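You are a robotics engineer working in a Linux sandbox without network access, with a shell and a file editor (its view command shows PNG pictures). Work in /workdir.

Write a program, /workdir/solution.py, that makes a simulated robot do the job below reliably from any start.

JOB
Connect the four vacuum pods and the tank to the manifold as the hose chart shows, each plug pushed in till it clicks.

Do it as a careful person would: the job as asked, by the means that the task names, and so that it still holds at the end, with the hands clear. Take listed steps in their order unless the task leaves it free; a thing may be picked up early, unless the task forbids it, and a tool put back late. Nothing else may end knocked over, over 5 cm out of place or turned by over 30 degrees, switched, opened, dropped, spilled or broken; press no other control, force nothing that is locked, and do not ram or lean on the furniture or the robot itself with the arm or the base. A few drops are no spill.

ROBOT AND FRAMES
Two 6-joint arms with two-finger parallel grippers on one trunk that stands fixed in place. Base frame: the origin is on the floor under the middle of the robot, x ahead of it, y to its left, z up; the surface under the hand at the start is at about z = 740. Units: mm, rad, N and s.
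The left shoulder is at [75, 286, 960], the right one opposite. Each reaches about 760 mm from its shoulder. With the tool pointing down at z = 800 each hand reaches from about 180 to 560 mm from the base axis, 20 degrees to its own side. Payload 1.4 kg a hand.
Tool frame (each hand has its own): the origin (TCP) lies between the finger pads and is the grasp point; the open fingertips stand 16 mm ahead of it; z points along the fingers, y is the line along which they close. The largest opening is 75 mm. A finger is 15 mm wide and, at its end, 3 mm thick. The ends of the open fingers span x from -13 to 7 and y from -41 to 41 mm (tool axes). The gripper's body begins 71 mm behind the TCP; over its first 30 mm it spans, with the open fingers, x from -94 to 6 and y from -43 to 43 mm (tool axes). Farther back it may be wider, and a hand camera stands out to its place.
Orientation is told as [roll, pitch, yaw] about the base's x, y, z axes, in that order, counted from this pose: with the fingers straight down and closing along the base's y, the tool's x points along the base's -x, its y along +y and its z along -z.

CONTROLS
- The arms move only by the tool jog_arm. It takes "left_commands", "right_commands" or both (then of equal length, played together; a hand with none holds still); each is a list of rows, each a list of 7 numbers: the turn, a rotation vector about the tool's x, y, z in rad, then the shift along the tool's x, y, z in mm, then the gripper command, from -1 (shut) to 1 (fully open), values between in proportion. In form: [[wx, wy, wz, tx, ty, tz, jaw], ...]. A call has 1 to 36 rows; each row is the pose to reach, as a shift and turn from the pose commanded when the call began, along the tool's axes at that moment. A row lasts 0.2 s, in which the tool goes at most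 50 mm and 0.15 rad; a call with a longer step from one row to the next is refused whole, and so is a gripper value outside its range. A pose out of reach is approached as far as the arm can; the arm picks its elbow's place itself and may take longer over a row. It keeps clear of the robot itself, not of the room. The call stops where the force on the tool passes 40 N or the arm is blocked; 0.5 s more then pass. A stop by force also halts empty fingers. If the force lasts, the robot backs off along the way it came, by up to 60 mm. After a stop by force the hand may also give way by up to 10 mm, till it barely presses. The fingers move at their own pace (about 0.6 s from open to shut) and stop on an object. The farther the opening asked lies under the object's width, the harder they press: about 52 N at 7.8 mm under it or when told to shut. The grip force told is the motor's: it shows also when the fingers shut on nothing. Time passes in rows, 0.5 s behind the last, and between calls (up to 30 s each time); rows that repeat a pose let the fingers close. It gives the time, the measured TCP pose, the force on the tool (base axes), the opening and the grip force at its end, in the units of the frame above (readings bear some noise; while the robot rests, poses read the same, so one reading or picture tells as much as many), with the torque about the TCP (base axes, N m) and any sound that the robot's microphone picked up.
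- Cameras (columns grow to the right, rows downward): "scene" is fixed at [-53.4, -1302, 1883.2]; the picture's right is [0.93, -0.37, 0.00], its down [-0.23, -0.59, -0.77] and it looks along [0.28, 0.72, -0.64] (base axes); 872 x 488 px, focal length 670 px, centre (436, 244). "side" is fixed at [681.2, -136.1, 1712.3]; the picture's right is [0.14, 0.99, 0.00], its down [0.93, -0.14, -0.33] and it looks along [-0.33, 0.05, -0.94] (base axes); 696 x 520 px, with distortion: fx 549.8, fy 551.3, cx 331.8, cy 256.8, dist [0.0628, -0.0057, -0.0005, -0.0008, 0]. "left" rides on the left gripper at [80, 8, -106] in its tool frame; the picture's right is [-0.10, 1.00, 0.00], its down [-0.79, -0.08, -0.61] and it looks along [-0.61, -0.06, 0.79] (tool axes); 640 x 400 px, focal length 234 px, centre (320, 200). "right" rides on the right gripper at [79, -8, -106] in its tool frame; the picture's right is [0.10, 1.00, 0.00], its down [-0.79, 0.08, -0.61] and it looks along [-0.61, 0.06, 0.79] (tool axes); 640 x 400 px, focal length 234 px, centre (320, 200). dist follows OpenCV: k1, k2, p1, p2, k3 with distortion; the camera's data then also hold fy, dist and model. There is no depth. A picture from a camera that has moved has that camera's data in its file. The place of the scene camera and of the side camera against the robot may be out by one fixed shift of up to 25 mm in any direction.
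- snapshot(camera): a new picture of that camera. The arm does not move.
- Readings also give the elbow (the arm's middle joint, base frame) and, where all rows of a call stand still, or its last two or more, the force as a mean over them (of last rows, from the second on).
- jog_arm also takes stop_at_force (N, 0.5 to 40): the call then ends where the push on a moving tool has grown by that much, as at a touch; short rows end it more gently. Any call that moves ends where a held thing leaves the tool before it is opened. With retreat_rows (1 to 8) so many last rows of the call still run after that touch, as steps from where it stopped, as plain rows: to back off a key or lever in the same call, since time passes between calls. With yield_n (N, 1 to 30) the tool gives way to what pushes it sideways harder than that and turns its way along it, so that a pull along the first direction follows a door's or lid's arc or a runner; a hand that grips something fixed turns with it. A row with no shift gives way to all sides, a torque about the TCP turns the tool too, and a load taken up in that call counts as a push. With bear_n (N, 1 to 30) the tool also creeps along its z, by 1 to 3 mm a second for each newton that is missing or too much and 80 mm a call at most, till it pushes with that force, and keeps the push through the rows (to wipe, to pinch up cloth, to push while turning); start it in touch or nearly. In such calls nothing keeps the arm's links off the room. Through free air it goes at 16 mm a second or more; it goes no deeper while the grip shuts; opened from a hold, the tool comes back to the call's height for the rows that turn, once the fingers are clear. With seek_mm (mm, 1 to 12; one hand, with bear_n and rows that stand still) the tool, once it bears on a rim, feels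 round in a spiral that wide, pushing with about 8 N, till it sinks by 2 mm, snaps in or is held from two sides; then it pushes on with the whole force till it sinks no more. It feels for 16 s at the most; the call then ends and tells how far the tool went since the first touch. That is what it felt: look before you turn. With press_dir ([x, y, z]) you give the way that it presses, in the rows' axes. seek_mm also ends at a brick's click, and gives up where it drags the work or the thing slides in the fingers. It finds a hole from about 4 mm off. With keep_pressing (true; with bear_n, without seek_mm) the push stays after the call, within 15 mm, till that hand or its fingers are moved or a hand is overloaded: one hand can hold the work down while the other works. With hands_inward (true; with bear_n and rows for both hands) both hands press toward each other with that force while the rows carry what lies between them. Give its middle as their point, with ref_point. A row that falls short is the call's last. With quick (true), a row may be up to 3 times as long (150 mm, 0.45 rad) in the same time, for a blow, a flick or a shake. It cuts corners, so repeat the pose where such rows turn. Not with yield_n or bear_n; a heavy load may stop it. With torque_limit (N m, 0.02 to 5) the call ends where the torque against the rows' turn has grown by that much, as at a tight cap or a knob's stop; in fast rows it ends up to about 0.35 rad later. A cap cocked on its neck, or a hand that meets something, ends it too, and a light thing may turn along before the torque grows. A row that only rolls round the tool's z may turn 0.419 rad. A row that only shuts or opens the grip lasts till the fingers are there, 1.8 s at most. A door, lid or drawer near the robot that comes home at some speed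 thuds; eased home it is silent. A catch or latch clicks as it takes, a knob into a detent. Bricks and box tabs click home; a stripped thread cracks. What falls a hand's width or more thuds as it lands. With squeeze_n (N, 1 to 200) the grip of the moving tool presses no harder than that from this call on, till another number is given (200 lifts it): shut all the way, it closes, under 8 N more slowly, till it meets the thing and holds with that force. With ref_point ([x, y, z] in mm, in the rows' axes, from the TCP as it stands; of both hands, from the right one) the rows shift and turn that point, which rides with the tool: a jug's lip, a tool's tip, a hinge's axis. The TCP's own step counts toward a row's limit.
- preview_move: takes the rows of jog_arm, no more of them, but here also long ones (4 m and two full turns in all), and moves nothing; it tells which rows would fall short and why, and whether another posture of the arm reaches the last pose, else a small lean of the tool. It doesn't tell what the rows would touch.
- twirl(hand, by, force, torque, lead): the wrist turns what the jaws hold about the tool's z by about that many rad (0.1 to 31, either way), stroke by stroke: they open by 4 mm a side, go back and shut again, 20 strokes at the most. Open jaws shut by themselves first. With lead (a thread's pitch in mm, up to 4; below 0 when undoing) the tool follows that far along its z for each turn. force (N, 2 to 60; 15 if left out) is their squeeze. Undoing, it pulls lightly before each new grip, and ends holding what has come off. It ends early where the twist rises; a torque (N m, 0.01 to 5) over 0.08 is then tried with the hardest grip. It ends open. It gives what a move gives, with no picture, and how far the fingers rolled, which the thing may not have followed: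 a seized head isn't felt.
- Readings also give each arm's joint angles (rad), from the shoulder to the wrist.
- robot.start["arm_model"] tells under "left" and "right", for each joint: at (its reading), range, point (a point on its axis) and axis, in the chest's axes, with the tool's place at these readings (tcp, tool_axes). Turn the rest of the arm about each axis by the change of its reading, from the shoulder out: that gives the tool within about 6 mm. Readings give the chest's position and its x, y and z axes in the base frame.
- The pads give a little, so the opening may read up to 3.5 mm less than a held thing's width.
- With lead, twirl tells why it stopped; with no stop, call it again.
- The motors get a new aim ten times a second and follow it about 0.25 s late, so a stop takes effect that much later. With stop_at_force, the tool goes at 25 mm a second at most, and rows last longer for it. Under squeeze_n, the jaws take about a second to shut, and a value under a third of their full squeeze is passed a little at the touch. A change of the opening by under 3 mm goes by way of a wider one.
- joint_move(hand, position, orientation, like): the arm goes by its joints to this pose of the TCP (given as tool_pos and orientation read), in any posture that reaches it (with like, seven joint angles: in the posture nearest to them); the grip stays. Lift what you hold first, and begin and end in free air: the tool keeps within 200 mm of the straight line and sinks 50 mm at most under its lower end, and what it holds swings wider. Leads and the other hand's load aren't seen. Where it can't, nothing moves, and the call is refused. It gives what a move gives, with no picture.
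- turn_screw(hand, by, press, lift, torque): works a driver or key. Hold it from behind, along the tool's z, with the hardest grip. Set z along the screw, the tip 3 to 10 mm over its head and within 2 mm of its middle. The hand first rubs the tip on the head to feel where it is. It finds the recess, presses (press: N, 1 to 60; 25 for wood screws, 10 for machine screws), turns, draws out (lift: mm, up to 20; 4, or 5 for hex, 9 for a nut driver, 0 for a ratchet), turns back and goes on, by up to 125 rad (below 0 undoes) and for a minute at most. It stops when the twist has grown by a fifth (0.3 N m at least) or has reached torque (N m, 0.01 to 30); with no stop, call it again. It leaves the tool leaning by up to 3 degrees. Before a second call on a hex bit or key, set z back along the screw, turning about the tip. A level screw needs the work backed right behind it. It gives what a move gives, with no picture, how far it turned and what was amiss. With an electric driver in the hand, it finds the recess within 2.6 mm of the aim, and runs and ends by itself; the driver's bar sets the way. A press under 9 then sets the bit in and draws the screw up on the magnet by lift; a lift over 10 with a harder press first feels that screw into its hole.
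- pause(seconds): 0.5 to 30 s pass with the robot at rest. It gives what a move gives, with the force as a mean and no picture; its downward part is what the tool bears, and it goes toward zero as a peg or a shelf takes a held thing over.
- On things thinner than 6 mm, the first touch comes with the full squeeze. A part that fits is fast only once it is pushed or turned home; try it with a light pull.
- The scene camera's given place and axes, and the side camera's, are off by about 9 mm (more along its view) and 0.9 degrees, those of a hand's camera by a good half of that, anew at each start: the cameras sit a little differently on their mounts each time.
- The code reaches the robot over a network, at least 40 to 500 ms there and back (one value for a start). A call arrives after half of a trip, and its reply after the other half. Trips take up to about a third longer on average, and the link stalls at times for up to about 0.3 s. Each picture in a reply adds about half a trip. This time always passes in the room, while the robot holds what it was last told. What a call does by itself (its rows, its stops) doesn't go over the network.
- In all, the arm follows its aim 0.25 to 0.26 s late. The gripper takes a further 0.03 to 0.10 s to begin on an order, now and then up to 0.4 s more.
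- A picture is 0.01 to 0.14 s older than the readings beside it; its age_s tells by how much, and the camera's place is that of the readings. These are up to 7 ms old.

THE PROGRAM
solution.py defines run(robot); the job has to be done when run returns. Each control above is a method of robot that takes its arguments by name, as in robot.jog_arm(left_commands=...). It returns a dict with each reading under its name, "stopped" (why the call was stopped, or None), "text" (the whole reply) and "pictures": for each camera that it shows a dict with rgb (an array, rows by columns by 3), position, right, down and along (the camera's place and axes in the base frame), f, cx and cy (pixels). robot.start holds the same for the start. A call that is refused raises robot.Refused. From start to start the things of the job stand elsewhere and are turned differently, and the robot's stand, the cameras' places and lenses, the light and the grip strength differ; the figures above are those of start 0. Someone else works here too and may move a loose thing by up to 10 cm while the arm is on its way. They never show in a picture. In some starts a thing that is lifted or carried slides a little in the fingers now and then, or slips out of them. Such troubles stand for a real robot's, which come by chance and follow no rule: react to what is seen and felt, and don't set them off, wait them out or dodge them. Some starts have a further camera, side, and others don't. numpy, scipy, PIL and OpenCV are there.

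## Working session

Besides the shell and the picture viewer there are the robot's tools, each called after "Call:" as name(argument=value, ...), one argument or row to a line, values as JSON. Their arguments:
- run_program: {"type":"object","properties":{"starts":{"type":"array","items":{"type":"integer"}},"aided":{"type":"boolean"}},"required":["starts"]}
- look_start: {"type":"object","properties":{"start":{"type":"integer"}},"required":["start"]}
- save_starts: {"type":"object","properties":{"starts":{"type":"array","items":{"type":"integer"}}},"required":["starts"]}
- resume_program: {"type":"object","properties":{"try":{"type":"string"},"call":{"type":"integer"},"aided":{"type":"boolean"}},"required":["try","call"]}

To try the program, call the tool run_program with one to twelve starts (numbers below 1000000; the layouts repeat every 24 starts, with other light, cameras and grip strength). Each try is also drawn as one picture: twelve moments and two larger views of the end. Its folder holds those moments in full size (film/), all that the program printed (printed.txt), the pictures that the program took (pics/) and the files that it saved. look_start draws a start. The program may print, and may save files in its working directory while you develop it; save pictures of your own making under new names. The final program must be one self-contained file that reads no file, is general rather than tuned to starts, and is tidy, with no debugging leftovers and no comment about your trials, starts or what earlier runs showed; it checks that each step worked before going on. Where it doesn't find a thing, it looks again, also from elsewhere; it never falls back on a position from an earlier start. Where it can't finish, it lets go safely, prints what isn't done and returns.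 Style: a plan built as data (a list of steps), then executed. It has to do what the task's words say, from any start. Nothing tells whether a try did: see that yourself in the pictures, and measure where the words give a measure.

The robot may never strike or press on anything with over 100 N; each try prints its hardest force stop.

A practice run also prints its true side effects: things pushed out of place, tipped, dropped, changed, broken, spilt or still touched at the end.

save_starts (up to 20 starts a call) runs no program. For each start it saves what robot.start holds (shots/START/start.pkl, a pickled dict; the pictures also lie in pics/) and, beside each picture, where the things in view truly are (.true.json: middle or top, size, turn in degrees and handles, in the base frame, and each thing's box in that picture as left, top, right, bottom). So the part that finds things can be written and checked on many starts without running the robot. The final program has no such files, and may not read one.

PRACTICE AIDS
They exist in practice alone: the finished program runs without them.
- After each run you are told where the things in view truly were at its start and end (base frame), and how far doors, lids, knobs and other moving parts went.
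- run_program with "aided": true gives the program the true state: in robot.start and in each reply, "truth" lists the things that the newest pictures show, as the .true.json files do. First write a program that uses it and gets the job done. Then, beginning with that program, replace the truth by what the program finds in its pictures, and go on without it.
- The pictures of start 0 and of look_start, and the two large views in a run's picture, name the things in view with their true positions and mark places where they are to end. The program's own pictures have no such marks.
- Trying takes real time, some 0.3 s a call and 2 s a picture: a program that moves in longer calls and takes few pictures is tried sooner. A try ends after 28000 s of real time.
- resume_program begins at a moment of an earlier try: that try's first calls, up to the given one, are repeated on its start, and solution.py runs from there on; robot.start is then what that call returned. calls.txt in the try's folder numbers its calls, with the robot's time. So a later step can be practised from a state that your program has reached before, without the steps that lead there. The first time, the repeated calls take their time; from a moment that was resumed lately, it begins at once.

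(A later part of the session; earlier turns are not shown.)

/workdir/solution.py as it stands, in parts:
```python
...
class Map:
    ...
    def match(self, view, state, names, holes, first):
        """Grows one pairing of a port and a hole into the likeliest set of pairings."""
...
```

```bash
cd /workdir; grep -v '#D$' src/b_arm.py; grep -v '#D$' src/g_body.py;  grep -v '#D$' src/h_grasp.py
```

```text
# ---------------------------------------------------------------- arms

JOINTS = [0, 1, 3, 4, 5, 6]
FINGERS_DOWN = np.diag([-1.0, 1.0, -1.0])
PLAY = np.array([0.8, 4, 2, 10, 8, 8]) * 1e-3  # dead band of each joint's friction
BACKLASH = np.array([2.7, 1.3, 0.25, 0.45, 1.5, 0]) * 1e-3  # by which each link trails its motor
STILL = np.array([0.3, 0.4, 0.4, 1, 1, 3]) * 1e-3  # turns too small to be worth crossing it
GIVE = np.array([4, 4, 4, 85, 85, 85]) * 1e-3  # rad per N m that each joint yields
SAG = 0.07  # no free joint rests farther than this from its aim
WIDE_OPEN = 75.0


def tool_axes(yaw, tilt, roll=0.0):
    """Axes of a tool whose fingers lean by `tilt` from straight down toward `yaw`."""
    return euler(roll, -tilt, yaw) @ FINGERS_DOWN


def tool_angles(axes):
    roll, pitch, yaw = Rotation.from_matrix(axes @ FINGERS_DOWN).as_euler("xyz")
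    return np.array([yaw, -pitch, roll])


class Chain:
    """Forward and inverse kinematics of one arm."""

    def __init__(self, start, side):
        model = start["arm_model"][side]
        chest, origin = np.array(start["chest axes"]).T, np.array(start["chest position"])
        self.at = np.array(model["at"])[JOINTS]
        self.low, self.high = np.array(model["range"])[JOINTS].T
        self.points = np.array(model["point"])[JOINTS] @ chest.T + origin
        self.axes = unit(np.array(model["axis"])[JOINTS] @ chest.T)
        self.tcp = chest @ model["tcp"] + origin
        self.tool = Rotation.from_matrix(chest @ np.array(model["tool_axes"]).T).as_matrix()

    def solve(self, q):
        """The tool's place, axes and Jacobian at joint angles q."""
        rot, shift, axes, points = np.eye(3), np.zeros(3), [], []
        for axis, point, angle in zip(self.axes, self.points, q - self.at):
            axes.append(rot @ axis)
            points.append(rot @ point + shift)
            rot = rot @ turn(axis * angle)
            shift = points[-1] - rot @ point
        place, axes = rot @ self.tcp + shift, np.array(axes)
        return place, rot @ self.tool, np.vstack([np.cross(axes, place - points).T, axes.T])

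    def pose(self, q):
        return self.solve(q)[:2]

    def angles(self, place, axes, q, margin=0.0):
        """Joint angles near q for a pose, and by how much they miss it."""
        scale = np.repeat([1.0, 200.0], 3)
        for _ in range(30):
            here, here_axes, jacobian = self.solve(q)
            error = scale * np.r_[place - here, turn_of(axes @ here_axes.T)]
            if np.abs(error).max() < 0.01:
                break
            jacobian = jacobian * scale[:, None]
            step = np.linalg.solve(jacobian.T @ jacobian + 25 * np.eye(6), jacobian.T @ error)
            q = np.clip(q + step * min(1, 0.4 / np.abs(step).max()), self.low + margin, self.high - margin)
        return q, np.linalg.norm(error)

    def posture(self, pose):
        """Joint angles for a pose that lies well inside the arm's range, elbow up; else None."""
        axes = tool_axes(*pose[3:])
        wrist = pose[:3] - 200 * axes[:, 2] - self.points[0]
        swing = np.arctan2(wrist[1], wrist[0])
        if abs(swing) > 1.75 or abs(swing - pose[3]) > 2.5:
            return None
        guess = np.array([swing, 0.5, 1.8, 0.6, 1.57, np.clip(swing - pose[3], -2, 2)])
        q, miss = self.angles(pose[:3], axes, guess, margin=np.array([0.1, 0.1, 0.2, 0.06, 0.2, 0.1]))
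        return q if miss < 1 else None


class Arm:
    """One arm: what it reads, what it was last told, and where its camera is said to sit."""

    def __init__(self, start, side):
        self.side, self.chain = side, Chain(start, side)
        self.motors, self.lag = np.array(start[f"{side}_joint angles"])[JOINTS], np.zeros(6)
        self.q = self.gap = None
        self.read(start)
        self.aim, self.slack, self.opening = self.q, np.zeros(6), WIDE_OPEN
        self.refused = []  # poses that the robot would not take it to
        picture, (place, axes) = start["pictures"][side], self.chain.pose(self.q)
        camera = Rotation.from_matrix(np.array([picture["right"], picture["down"], picture["along"]]).T)
        self.camera_place, self.camera_axes = (picture["position"] - place) @ axes, axes.T @ camera.as_matrix()
        self.white = bench_white(picture["rgb"])

    def read(self, reply):
        axes = euler(*reply[f"{self.side}_orientation"]) @ FINGERS_DOWN
        rough = np.array(reply[f"{self.side}_joint angles"])[JOINTS]
        motors = self.chain.angles(np.array(reply[f"{self.side}_tool_pos"]), axes, rough, margin=-0.2)[0]
        self.motors, self.lag = motors, np.clip(self.lag + motors - self.motors, -BACKLASH, BACKLASH)
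        self.q = motors - self.lag
        self.gap = reply[f"{self.side}_finger_gap"]

    def lead(self, postures):
        """The aims that bring the links through these postures in spite of sag, friction and backlash."""
        aims, q, aim, slack, lag = [], self.q, self.aim, self.slack, self.lag
        for posture in postures:
            sense = np.sign(posture - q) * (np.abs(posture - q) > STILL)
            way, take_up = (posture - q) * np.abs(sense), (BACKLASH * sense - lag) * np.abs(sense)
            step = way + take_up + 0.8 * (PLAY * sense - slack) * np.abs(sense)
            q, aim, slack, lag = q + way, aim + step, np.clip(slack + step, -PLAY, PLAY), lag + take_up
            self.motors = np.where(np.abs(q - postures[-1]) > 0.012, q, self.motors)
            aims.append(np.clip(aim, self.chain.low + 0.005, self.chain.high - 0.005))
        return aims

    def in_steps(self, aims):
        """The aims, with others put between where one row would be too long."""
        steps = []
        for last, aim in zip([self.aim] + aims, aims):
            (a, a_axes), (b, b_axes) = self.chain.pose(last), self.chain.pose(aim)
            count = int(max(np.linalg.norm(b - a) / 48, np.linalg.norm(turn_of(b_axes @ a_axes.T)) / 0.142)) + 1
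            steps += [last + (aim - last) * (k + 1) / count for k in range(count)]
        return steps

    def rows(self, aims):
        """The rows of one jog_arm call for these aims."""
        origin, origin_axes = self.chain.pose(self.aim)
        jaw = 2 * self.opening / WIDE_OPEN - 1
        return [np.r_[turn_of(origin_axes.T @ axes), (place - origin) @ origin_axes, jaw].tolist()
                for place, axes in map(self.chain.pose, aims)]

    def told(self, aims):
        for aim in aims:
            self.aim, self.slack = aim, np.clip(self.slack + aim - self.aim, -PLAY, PLAY)
# ---------------------------------------------------------------- moving and looking

MOST_ROWS = 36  # in one call of jog_arm

# A pose is [x, y, z, yaw, tilt, roll] of the TCP, where it truly is according to the map.


def pose_at(place, yaw=0.0, tilt=0.0, roll=0.0):
    return np.r_[place, yaw, tilt, roll]


def shifted(pose, by):
    return pose + np.r_[by, 0, 0, 0]


class Body:
    """Both arms, steered by the map's corrections to their readings."""

    def __init__(self, robot):
        self.robot, self.map = robot, Map()
        self.arms = [Arm(robot.start, side) for side in SIDES]
        self.heard = ""
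        self.short = []  # arms for which the last call was out of reach

    def take(self, reply):
        self.heard += str(reply.get("heard") or "")
        self.short = [arm for arm in self.arms if f"{arm.side} hand out of reach" in reply["text"]]
        for arm in self.arms:
            arm.read(reply)

    def pose(self, arm, q=None):
        """The pose of the hand, now or at these joint readings."""
        place, axes = arm.chain.pose((arm.q if q is None else q) + self.map.offsets(arm.side))
        return pose_at(place, *tool_angles(axes))

    def play(self, aims, holds=0):
        """Sends each arm through its aims; False if the robot stopped on the way."""
        aims = {arm: arm.in_steps(own) for arm, own in aims.items()}
        count = max(map(len, aims.values())) + holds
        for first in range(0, count, MOST_ROWS):
            rows = range(first, min(first + MOST_ROWS, count))
            parts = {arm: [own[min(k, len(own) - 1)] for k in rows] for arm, own in aims.items()}
            try:
                reply = self.robot.jog_arm(**{f"{arm.side}_commands": arm.rows(part) for arm, part in parts.items()})
            except self.robot.Refused:
                return False
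            self.take(reply)
            for arm, part in parts.items():
                arm.told(part)
            halted = [arm for arm in parts if reply["stopped"] or arm in self.short]
            for arm in halted:
                arm.aim, arm.slack = arm.q, np.zeros(6)
            if halted:
                return False
        return True

    def course(self, arm, waypoints, pace):
        """Joint readings along straight lines through the poses, slowing down at the end."""
        offsets = self.map.offsets(arm.side)
        poses = np.array([self.pose(arm), *waypoints])
        legs = np.diff(poses, axis=0)
        marks = np.r_[0, np.cumsum(np.maximum(np.linalg.norm(legs[:, :3], axis=1) / pace,
                                              np.linalg.norm(legs[:, 3:], axis=1) / 0.12) + 1e-6)]
        times = marks[-1] - np.r_[np.arange(0.4, marks[-1] - 0.2)[::-1], 0]
        postures = [arm.q + offsets]
        for time in times:
            pose = np.array([np.interp(time, marks, column) for column in poses.T])
            postures.append(arm.chain.angles(pose[:3], tool_axes(*pose[3:]), postures[-1])[0])
        return [q - offsets for q in postures[1:]]

    def travel(self, routes, pace=40.0, holds=2):
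        """Takes each arm through its poses; True if all have got to the last one."""
        moved = self.play({arm: arm.lead(self.course(arm, route, pace)) for arm, route in routes.items()}, holds)
        return moved and all(np.linalg.norm(self.miss(arm, route[-1])) < 25 for arm, route in routes.items())

    def go(self, arm, *waypoints, pace=25.0, holds=1):
        there = self.travel({arm: waypoints}, pace, holds)
        if arm in self.short:
            arm.refused.append(waypoints[-1])
        return there

    def miss(self, arm, pose):
        return (self.pose(arm) - pose)[:3]

    def grip(self, arm, opening):
        """Sets the fingers' opening; False if a force stopped the call."""
        arm.opening = opening
        return self.play({arm: [arm.aim]})

    def snapshot(self, arm):
        return View(self.robot.snapshot(camera=arm.side)["pictures"][arm.side], arm)

    def look(self, arm, ports=()):
        view = self.snapshot(arm)
        view.ports = self.map.see(view, list(ports))
        return view
# ---------------------------------------------------------------- ways to take a plug

AHEAD = 12.0  # a held plug's middle lies this far before the TCP
LEAN = np.radians(35)
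TANK_LEAN = np.radians(42)  # keeps the fingers' roots off the tank
FIXTURES = [(PORTS[name], half_width, height) for name, half_width, height in (
    ("POD 1", 36, 60), ("POD 2", 36, 60), ("C", 114, 60), ("POD 3", 36, 60), ("POD 4", 36, 60), ("TANK", 38, 145))]
# The robot's trunk and shoulders, as boxes with middles and half sizes.
TRUNK = [((0, 0, 826), (157, 427, 23)), ((0, 0, 750), (138, 427, 50)),
         *(((0, y, z), half) for y in (-300, 300) for z, half in ((950, (89, 35, 140)), (1030, (115, 22, 60))))]
GUARD = 12.0  # the robot keeps the hand's outline so far from them
CAMERA_BOX = np.array([(x, y, z) for x in (-30, 0, 30) for y in (-22, 22) for z in (0, -21, -42)], float)
HOVER = 80.0
ROLLS = (0, 0.3, -0.3)


def holding(place, axes, tilt):
    """The pose of a hand that holds a plug lying so, with the fingertips just clear of the bench."""
    above = FINGERTIP[0] * abs(np.sin(tilt)) + FINGERTIP[2] * np.cos(tilt) - PLUG[2] + 1
    return pose_at(place + axes @ [-AHEAD * min(1, tilt / LEAN), 0, above], *tool_angles(axes @ tool_axes(0, tilt)))


def overhang(held):
    """How much farther ahead than it should a plug sits in the fingers."""
    return held.place @ held.axes[:, 0] - AHEAD


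def hand_points(arm, pose, opening):
    levels = np.minimum(FINGER + [0, opening / 2, 0], [np.inf, PALM_HALF_WIDTH, np.inf]).reshape(-1, 4, 3)
    finger = np.vstack([np.linspace(a, b, 5).reshape(-1, 3) for a, b in zip(levels, levels[1:])])
    points = np.vstack([finger, finger * [1, -1, 1], PALM, arm.camera_place + CAMERA_BOX @ arm.camera_axes.T])
    return pose[:3] + points @ tool_axes(*pose[3:]).T


def hand_outline(opening):
    """Points, in the tool's frame, along those edges of the hand that come nearest to the trunk."""
    finger = np.array([(4, 0.5, 16), (5, 6.5, -16), (4, 18.5, -42), (4, 22.5, -62),
                       (-90, 23.5, -64), (-52, 19.5, -43), (4, 0.5, 16)])
    palm, camera = [(6, 43, -71), (-94, 43, -71)], [(39, 22, -126), (82, 8, -102), (101, 11, -125)]
    lines = finger + [0, opening / 2, 0], palm, camera
    points = np.vstack([np.linspace(line[:-1], line[1:], 5).reshape(-1, 3) for line in lines])
    return np.vstack([points, points * [1, -1, 1]])


def distance_to(boxes, points):
    middles, halves = np.array(boxes).transpose(1, 0, 2)
    return (np.abs(points[:, None] - middles) - halves).max(2).min()


def clearance(row, points):
    """How far the points keep from the fixtures, the plugs in them and what stands behind."""
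    local = (points - row.port("C")) @ euler(0, 0, row.yaw) + (PORT_HEIGHT - TABLE) * UP
    boxes = [((40, y, height / 2), (40, half_width, height / 2)) for y, half_width, height in FIXTURES]
    boxes += [((-25, PORTS[name], PORT_HEIGHT - TABLE), (25, 8, 8)) for name in row.filled]
    boxes += [((330, 0, 140), (200, 900, 140))]
    return distance_to(boxes, local)


def attainable(row, arm, pose, opening):
    """Whether the robot will take the hand to the pose. It guards its trunk by its readings, not by the map."""
    edges = hand_outline(opening)
    if any(np.abs(pose - other)[:3].max() < 12 and np.abs(pose - other)[3:].max() < 0.1 for other in arm.refused):
        return False
    q = arm.chain.posture(pose) if distance_to(TRUNK, pose[:3] + edges @ tool_axes(*pose[3:]).T) > 2 else None
    if q is None:
        return False
    place, axes = arm.chain.pose(q - row.offsets(arm.side))
    return distance_to(TRUNK, place + edges @ axes.T) > GUARD


class Grasp(namedtuple("Grasp", "arm tilt skew roll backward")):
    """How an arm takes a plug. Where skew or roll differ from zero, the fingers turn the plug."""

    @property
    def opening(self):
        return 28 + 20 * abs(self.skew) + 8 * abs(self.roll)

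    @property
    def cost(self):
        return 5 * abs(self.skew) + 8 * abs(self.roll)

    def pose(self, plug, height=0.0):
        """The pose for taking the plug, or the one from which the fingers come down on it by that height."""
        dip = min(plug.dip, max(self.tilt, 0)) if plug.dip > 0.1 and not self.backward else 0
        axes = euler(self.roll, dip, plug.yaw + self.skew + np.pi * self.backward)
        return holding(plug.place + (height + 8 * abs(self.roll)) * axes[:, 2], axes, self.tilt)


class Rake(namedtuple("Rake", "arm tilt beyond")):
    """How an arm sets its open fingers down between the robot and a hose that lies too near to be gripped."""

    opening = 28

    def pose(self, piece, height=0.0):
        slant = (self.opening / 2 + 2) * abs(piece.axes[0, 0] / piece.axes[1, 0])
        x = piece.place[0] - self.beyond - slant - height * np.tan(self.tilt)
        return pose_at([x, piece.place[1], TABLE + 20 + height], tilt=self.tilt)


def suits(row, grasp, thing, margin):
    """Whether the hand can come down on the thing, keeping that margin from all that stands fast."""
    return (clearance(row, hand_points(grasp.arm, grasp.pose(thing), grasp.opening)) > margin
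            and all(attainable(row, grasp.arm, grasp.pose(thing, height), grasp.opening) for height in (0, HOVER, 28)))


def find_grasp(row, grasps, thing, margin=4.0):
    return next((grasp for grasp in grasps if suits(row, grasp, thing, margin)), None)


def lean_for(port):
    return TANK_LEAN if port == "TANK" else LEAN


def plugging_grasps(arms, row, port):
    """The grasps with which a plug can go into the port, the plainest and nearest first."""
    place, axes = row.port(port), euler(0, 0, row.yaw)
    poses = [holding(place + axes @ offset, axes, lean_for(port)) for offset in ([-80, 0, 40], [-65, 0, 0], [35, 0, 0])]
    able = [arm for arm in arms if all(arm.chain.posture(pose) is not None for pose in poses)]
    grasps = [Grasp(arm, lean_for(port), skew, roll, False)
              for arm in able for skew in (0, 0.2, -0.2, 0.42, -0.42) for roll in ROLLS]
    return sorted(grasps, key=lambda grasp: (grasp.cost, -SIDES[grasp.arm.side] * place[1]))


def nearest_first(arms, thing):
    return sorted(arms, key=lambda arm: -SIDES[arm.side] * thing.place[1])


def moving_grasps(arms, thing):
    """The grasps with which a plug or a piece of hose can be laid elsewhere; rolled ones serve near the robot."""
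    ways = product(ROLLS, (0.15, 0.5, -0.2), (False, True), nearest_first(arms, thing))
    return [Grasp(arm, tilt, 0, roll, backward) for roll, tilt, backward, arm in ways]


def akin(grasp, thing):
    """A moving grasp, and those to fall back on if the thing lies a little differently."""
    return [grasp] + [other for other in moving_grasps([grasp.arm], thing) if other.backward == grasp.backward]


def rakes(arms, piece):
    ways = product((13, 8, 4), (-0.35, -0.5), nearest_first(arms, piece))
    return [Rake(arm, tilt, beyond) for beyond, tilt, arm in ways]
```

```bash
cd /workdir; grep -v '#D$' src/i_bench.py
```

```text
# ---------------------------------------------------------------- what lies on the bench

Step = namedtuple("Step", "colour port other_port")
# What to do next for a step: "connect" the thing, or "shift" or "rake" it `by` x, y, z and yaw, in one of the grasps.
Move = namedtuple("Move", "cost step action thing grasps by")

SHIFT_COST = 4.0
PIECE_COST = 5.0
BENCH_DEPTH = 305.0  # from the row to the near edge


def outward(step):
    """Whether the step's port is the left (1) or the right (-1) one of its hose."""
    return np.sign(PORTS[step.port] - PORTS[step.other_port])


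def seated_plug(row, colour, port):
    return Plug(colour, row.port(port) - (PLUG[0] + 1.5) * row.inward, euler(0, 0, row.yaw), 1)


def loose_plugs(row, view, colour, near=None):
    """The plugs of a colour that the view shows lying on the bench."""
    seats = np.reshape([seated_plug(row, colour, port).place for port in row.filled], (-1, 3))

    def wanted(places):
        in_port = (np.linalg.norm(np.cross(seats - view.place, unit(places - view.place)[:, None]), axis=2) < 14).any(1)
        on_bench = (-BENCH_DEPTH < row.depth(places)) & (row.depth(places) < 0)
        return on_bench & ~in_port & (near is None or np.linalg.norm(places - near.place, axis=1) < 45)

    return spot_plugs(view, colour, wanted, near)


def moved(thing, by, pivot):
    """The thing as it lies after a shift and a turn about the pivot."""
    swing = euler(0, 0, by[3])
    return thing._replace(place=pivot + by[:3] + swing @ (thing.place - pivot), axes=swing @ thing.axes)


class Bench:
    """The loose plugs that some views show, and the moves that they allow."""

    def __init__(self, row, grasps, arms, failures):
        self.row, self.grasps, self.arms, self.failures = row, grasps, arms, failures
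        self.views, self.plugs, self.doubtful = [], [], []

    def add(self, view, colours):
        self.views.append(view)
        for colour in colours:
            for plug in loose_plugs(self.row, view, colour):
                (self.plugs if plug.fit > CREDIBLE else self.doubtful).append(plug)

    def vacant(self, colour, port):
        """Whether most views show no plug of this colour in the port."""
        seat = seated_plug(self.row, colour, port)
        spines = seat.at(np.array([[(x, y, 3) for x in range(-8, 9, 4)] for y in range(-6, 7, 3)]))
        shows = np.array([np.minimum(view.at(view.ink(colour), spines) / FAINT[colour], 1).mean(1).max()
                          for view in self.views if np.linalg.norm(view.place - seat.place) < 420])
        return np.sum(shows < 0.9) > np.sum(shows >= 0.9)

    def end(self, colour, side):
        """The left or right plug of a loose hose."""
        def leftness(plug):
            return np.sin(plug.yaw) + (plug.place[1] - self.row.port("D")[1]) / 800

        plugs = sorted((plug for plug in self.plugs if plug.colour == colour), key=lambda plug: -plug.fit)
        middles = [(leftness(plug) + leftness(plugs[0])) / 2 for plug in plugs
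                   if plug.fit > 0.65 and np.linalg.norm(plug.place - plugs[0].place) > 30]
        middle = min(middles, key=abs, default=0)
        return next((plug for plug in plugs if side * (leftness(plug) - middle) > 0), None)

    def ends(self, step):
        """The plug that belongs in the step's port and the hose's other plug; None for one not seen."""
        if step.other_port not in self.row.filled:
            return self.end(step.colour, outward(step)), self.end(step.colour, -outward(step))
        other = seated_plug(self.row, step.colour, step.other_port)
        plugs = [plug for plug in self.plugs
                 if plug.colour == step.colour and np.linalg.norm(plug.place - other.place) < HOSE_LENGTH + 50]
        return max(plugs, key=lambda plug: plug.fit, default=None), other

    def distance(self, colour):
        """How far a loose hose lies from the row; an end that doesn't show may lie on the fixtures."""
        ends = self.end(colour, -1), self.end(colour, 1)
        return np.mean([-self.row.depth(plug.place) if plug else 0 for plug in ends])

    def traps(self, step, other):
        """Whether the step would close a loop over the end of another step's hose, whose ports lie far off.

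        Taken there from under the loop, that hose would hook into it and pull its plugs out.
        """
        right, left = sorted(sorted((PORTS[each.port], PORTS[each.other_port])) for each in (step, other))
        if step.other_port not in self.row.filled or left[0] - right[1] < 100:
            return False
        loose = other.other_port not in self.row.filled
        own, theirs = self.ends(step)[0], self.ends(other)[loose]
        if not (own and theirs) or loose and other.port != "TANK":
            return False
        return self.row.depth(theirs.place) > self.row.depth(own.place) - 35 * loose

    def slack_cost(self, step):
        """A plug brought near to a loose other end pushes the hose about, perhaps off the bench."""
        other, inner = self.ends(step)[1], step.port in MANIFOLD
        if step.other_port in self.row.filled:
            return 0.0
        if not other:
            return 20.0 * inner
        awkward = inner and not find_grasp(self.row, self.grasps[step.other_port], other)
        spare = max(0, 450 - np.linalg.norm(other.place - self.row.port(step.port)))
        return spare / 30 * (1 + max(0, 340 - other.place[0]) / 30) + 8 * awkward

    def trouble(self, thing):
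        """The cost of what may hinder the fingers at a thing: other hoses, and whatever did so before."""
        failed = sum(np.linalg.norm(other.place - thing.place) < 40 for other in self.failures
                     if type(other) is type(thing) and other.colour == thing.colour)
        held = thing.at([-4, 0, 0])
        beside = [np.cross(self.row.inward, held - self.row.port(port))[2] for port in self.row.filled]
        under_hose = -self.row.depth(held) < 110 and min(np.abs(beside), default=np.inf) < 22
        return (80 if isinstance(thing, Piece) else 40) * clutter(self.views, thing) + 5 * failed + 6 * under_hose

    def plugging(self, step, limit):
        """The move that takes the step's plug straight to its port, if there is one below the limit."""
        plug = self.ends(step)[0]
        grasp = find_grasp(self.row, self.grasps[step.port], plug)
        cost = grasp.cost + self.trouble(plug) + self.slack_cost(step) if grasp else np.inf
        if cost >= limit:
            return None
        grasps = [other for other in self.grasps[step.port] if other.arm is grasp.arm]
        return Move(cost, step, "connect", plug, grasps, None)

    def pieces(self, end, length):
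        """Plain pieces of the hose behind a plug, each with its distance from the plug."""
        path = follow_hose(self.views, end, length)
        path = path[:np.cumsum(path[:, 4] - 0.25).argmax() + 1]
        return [(28 + 8.0 * k, Piece(end.colour, np.r_[path[k, :2], LYING], euler(0, 0, path[k, 3] + np.pi), 1))
                for k in range(2, len(path) - 1, 2) if path[k - 2:k + 2, 4].min() > 0.45]

    def landings(self, step, plug, hold):
        """Shifts of the hold that leave the plug lying well, each with its cost and the plug as it will lie."""
        other = self.ends(step)[1]
        twists = (0, 0.8, -0.8) if hold is plug and abs(plug.yaw) > 2 else (0,)
        for ahead, aside, twist in product(range(-90, 301, 30), range(-150, 151, 30), twists):
            # A hose drawn aside by its end turns that way.
            by = np.r_[hold.axes @ [ahead, aside, 0], np.arctan(1.2 * aside / (220 + max(ahead, 0))) + twist]
            laid = moved(plug, by, hold.place)
            handy = laid.place[0] >= 270 and self.row.depth(laid.place) <= -55 and abs(laid.place[1]) <= 490
            if np.hypot(ahead, aside) < 55 or not handy:
                continue
            span, old_span = (np.linalg.norm(end.place - other.place) if other else 0 for end in (laid, plug))
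            if step.other_port in self.row.filled and span > max(old_span - 10, 400):
                continue
            pushing = max(-ahead, 0) * (step.other_port not in self.row.filled)
            yield abs(ahead) / 120 + abs(aside) / 70 + 2 * abs(twist) + pushing / 40, by, laid

    def shifting(self, step, limit):
        """The cheapest move, below the limit, that brings the step's plug where it can be taken."""
        plug, plain = self.ends(step)[0], [grasp for grasp in self.grasps[step.port] if not grasp.cost]
        base = SHIFT_COST + self.slack_cost(step)
        pieces = self.pieces(plug, 180 if step.other_port in self.row.filled else 260)
        holds = [(self.trouble(plug), plug)]
        holds += [(PIECE_COST + way / 80 + self.trouble(piece), piece) for way, piece in pieces]
        best = None
        for cost, hold in sorted(holds, key=lambda hold: hold[0]):
            if base + cost >= limit:
                break
            grasps = [grasp for grasp in moving_grasps(self.arms, hold) if suits(self.row, grasp, hold, 6)]
            if not grasps:
                continue
            landings = [(extra + self.trouble(laid) / 2, by, laid)
                        for extra, by, laid in self.landings(step, plug, hold)]
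            for extra, by, laid in sorted(landings, key=lambda landing: landing[0]):
                if base + cost + extra >= limit:
                    break
                pluggable = find_grasp(self.row, plain, laid, 15)
                grasp = pluggable and find_grasp(self.row, grasps, moved(hold, by, hold.place), 8)
                if grasp:
                    limit = base + cost + extra
                    best = Move(limit, step, "shift", hold, akin(grasp, hold), by)
        return best

    def raking(self, step, limit):
        """The cheapest move, below the limit, that rakes the step's plug away from the robot."""
        plug = self.ends(step)[0]
        if plug.place[0] >= 215:
            return None
        pieces = [(SHIFT_COST + 2 + way / 40 + self.trouble(piece) + self.slack_cost(step), piece)
                  for way, piece in self.pieces(plug, 130) if abs(piece.axes[1, 0]) > 0.75]
        for cost, piece in sorted(pieces, key=lambda hold: hold[0]):
            rake = cost < limit and find_grasp(self.row, rakes(self.arms, piece), piece, 2)
            if rake:
                return Move(cost, step, "rake", piece, rakes([rake.arm], piece), np.r_[260 - plug.place[0], 0, 0, 0])
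        return None

    def drawing(self, step, limit):
        """The cheapest move, below the limit, that draws a hose back so that its hidden plug may come to light."""
        other = self.ends(step)[1]
        pieces = [(2 * SHIFT_COST + PIECE_COST + (HOSE_LENGTH - way) / 80 + self.trouble(piece), way, piece)
                  for way, piece in self.pieces(other, HOSE_LENGTH) if way > 200] if other else []
        for cost, way, piece in sorted(pieces, key=lambda hold: hold[0]):
            by = np.r_[min(60 + (HOSE_LENGTH - way) / 3, 140) * piece.axes[:, 0], 0]
            by[0] = np.clip(by[0], 280 - piece.place[0], -90 - self.row.depth(piece.place))
            for grasp in moving_grasps(self.arms, piece) if cost < limit else []:
                if all(suits(self.row, grasp, lying, 8) for lying in (piece, moved(piece, by, piece.place))):
                    return Move(cost, step, "shift", piece, akin(grasp, piece), by)
        return None

    def best_move(self, step, limit):
        """The cheapest move for a step, if one costs less than the limit."""
        best = None
        for way in (self.plugging, self.raking, self.shifting) if self.ends(step)[0] else ():
            best = way(step, best.cost if best else limit) or best
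            if best and best.cost <= SHIFT_COST + 1:
                break
        return best or self.drawing(step, limit)

    def next_move(self, delays, dearest):
        """The best move for any of some steps, each of which adds its delay to the cost; None if there is none."""
        best, limit = None, np.inf
        for step in sorted(delays, key=delays.get):
            move = delays[step] < limit and self.best_move(step, min(limit - delays[step], dearest))
            if move:
                best, limit = move, move.cost + delays[step]
        return best

    def resting_place(self, move, grasp):
        """Where a plug that won't go in can be put down without pushing its hose toward the edge."""
        port, yaw = self.row.port(move.step.port), wrap(move.thing.yaw)
        spots = [move.thing._replace(place=np.r_[port[:2] + [-back, aside], LYING], axes=euler(0, 0, part * yaw))
                 for part in (0.8, 0.4) for back in (70, 100) for aside in np.sign(yaw) * np.array([30, 60, 0, 90])]
        spots.sort(key=lambda spot: round(self.trouble(spot)))
        return next((spot for spot in spots if suits(self.row, grasp, spot, 8)), move.thing)
```

```bash
cd /workdir; python - <<'E'
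import glob,re,collections
c=collections.Counter();mins=[]
for f in sorted(glob.glob('runs/*/log.txt')):
    if int(f[5:8])<22: continue
    L=[l for l in open(f) if re.match(r'\d+ \d+ survey',l)]
    c[len(L)]+=1
    if len(L)>1: print(f,L)
    if L: mins.append((min(eval(L[0][L[0].rindex('['):]) or [0]),f[5:-8]))
print(c,sorted(mins)[:15])
E
cp solution.py old/final_041.py; rm -rf old/src_041; cp -r src old/src_041; grep -n "dbg\|log(\|open(" solution.py
```

```text
Counter({1: 145, 0: 5}) [(11, '028_start25'), (11, '032_start25'), (11, '033_start25'), (12, '026_start23'), (12, '030_start47'), (12, '033_start23'), (12, '033_start47'), (12, '033_start73'), (12, '035_start119'), (12, '036_start143'), (13, '024_start17'), (13, '026_start13'), (13, '026_start17'), (13, '028_start47'), (13, '029_start47')]
486:            gain = 8 - 0.5 * np.log(np.abs(np.linalg.det(blocks)))[:, None] - 0.5 * misfit
711:    best = np.argmax(np.log(steps + 0.02) - 1.5 * np.log(np.maximum(earlier, 0.025))
```

```bash
cd /workdir; grep -L survey runs/0[23]*/log.txt runs/04*/log.txt
```

```text
runs/031_start1/log.txt
runs/031_start27/log.txt
runs/031_start3/log.txt
runs/031_start47/log.txt
runs/038_start173/log.txt
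```

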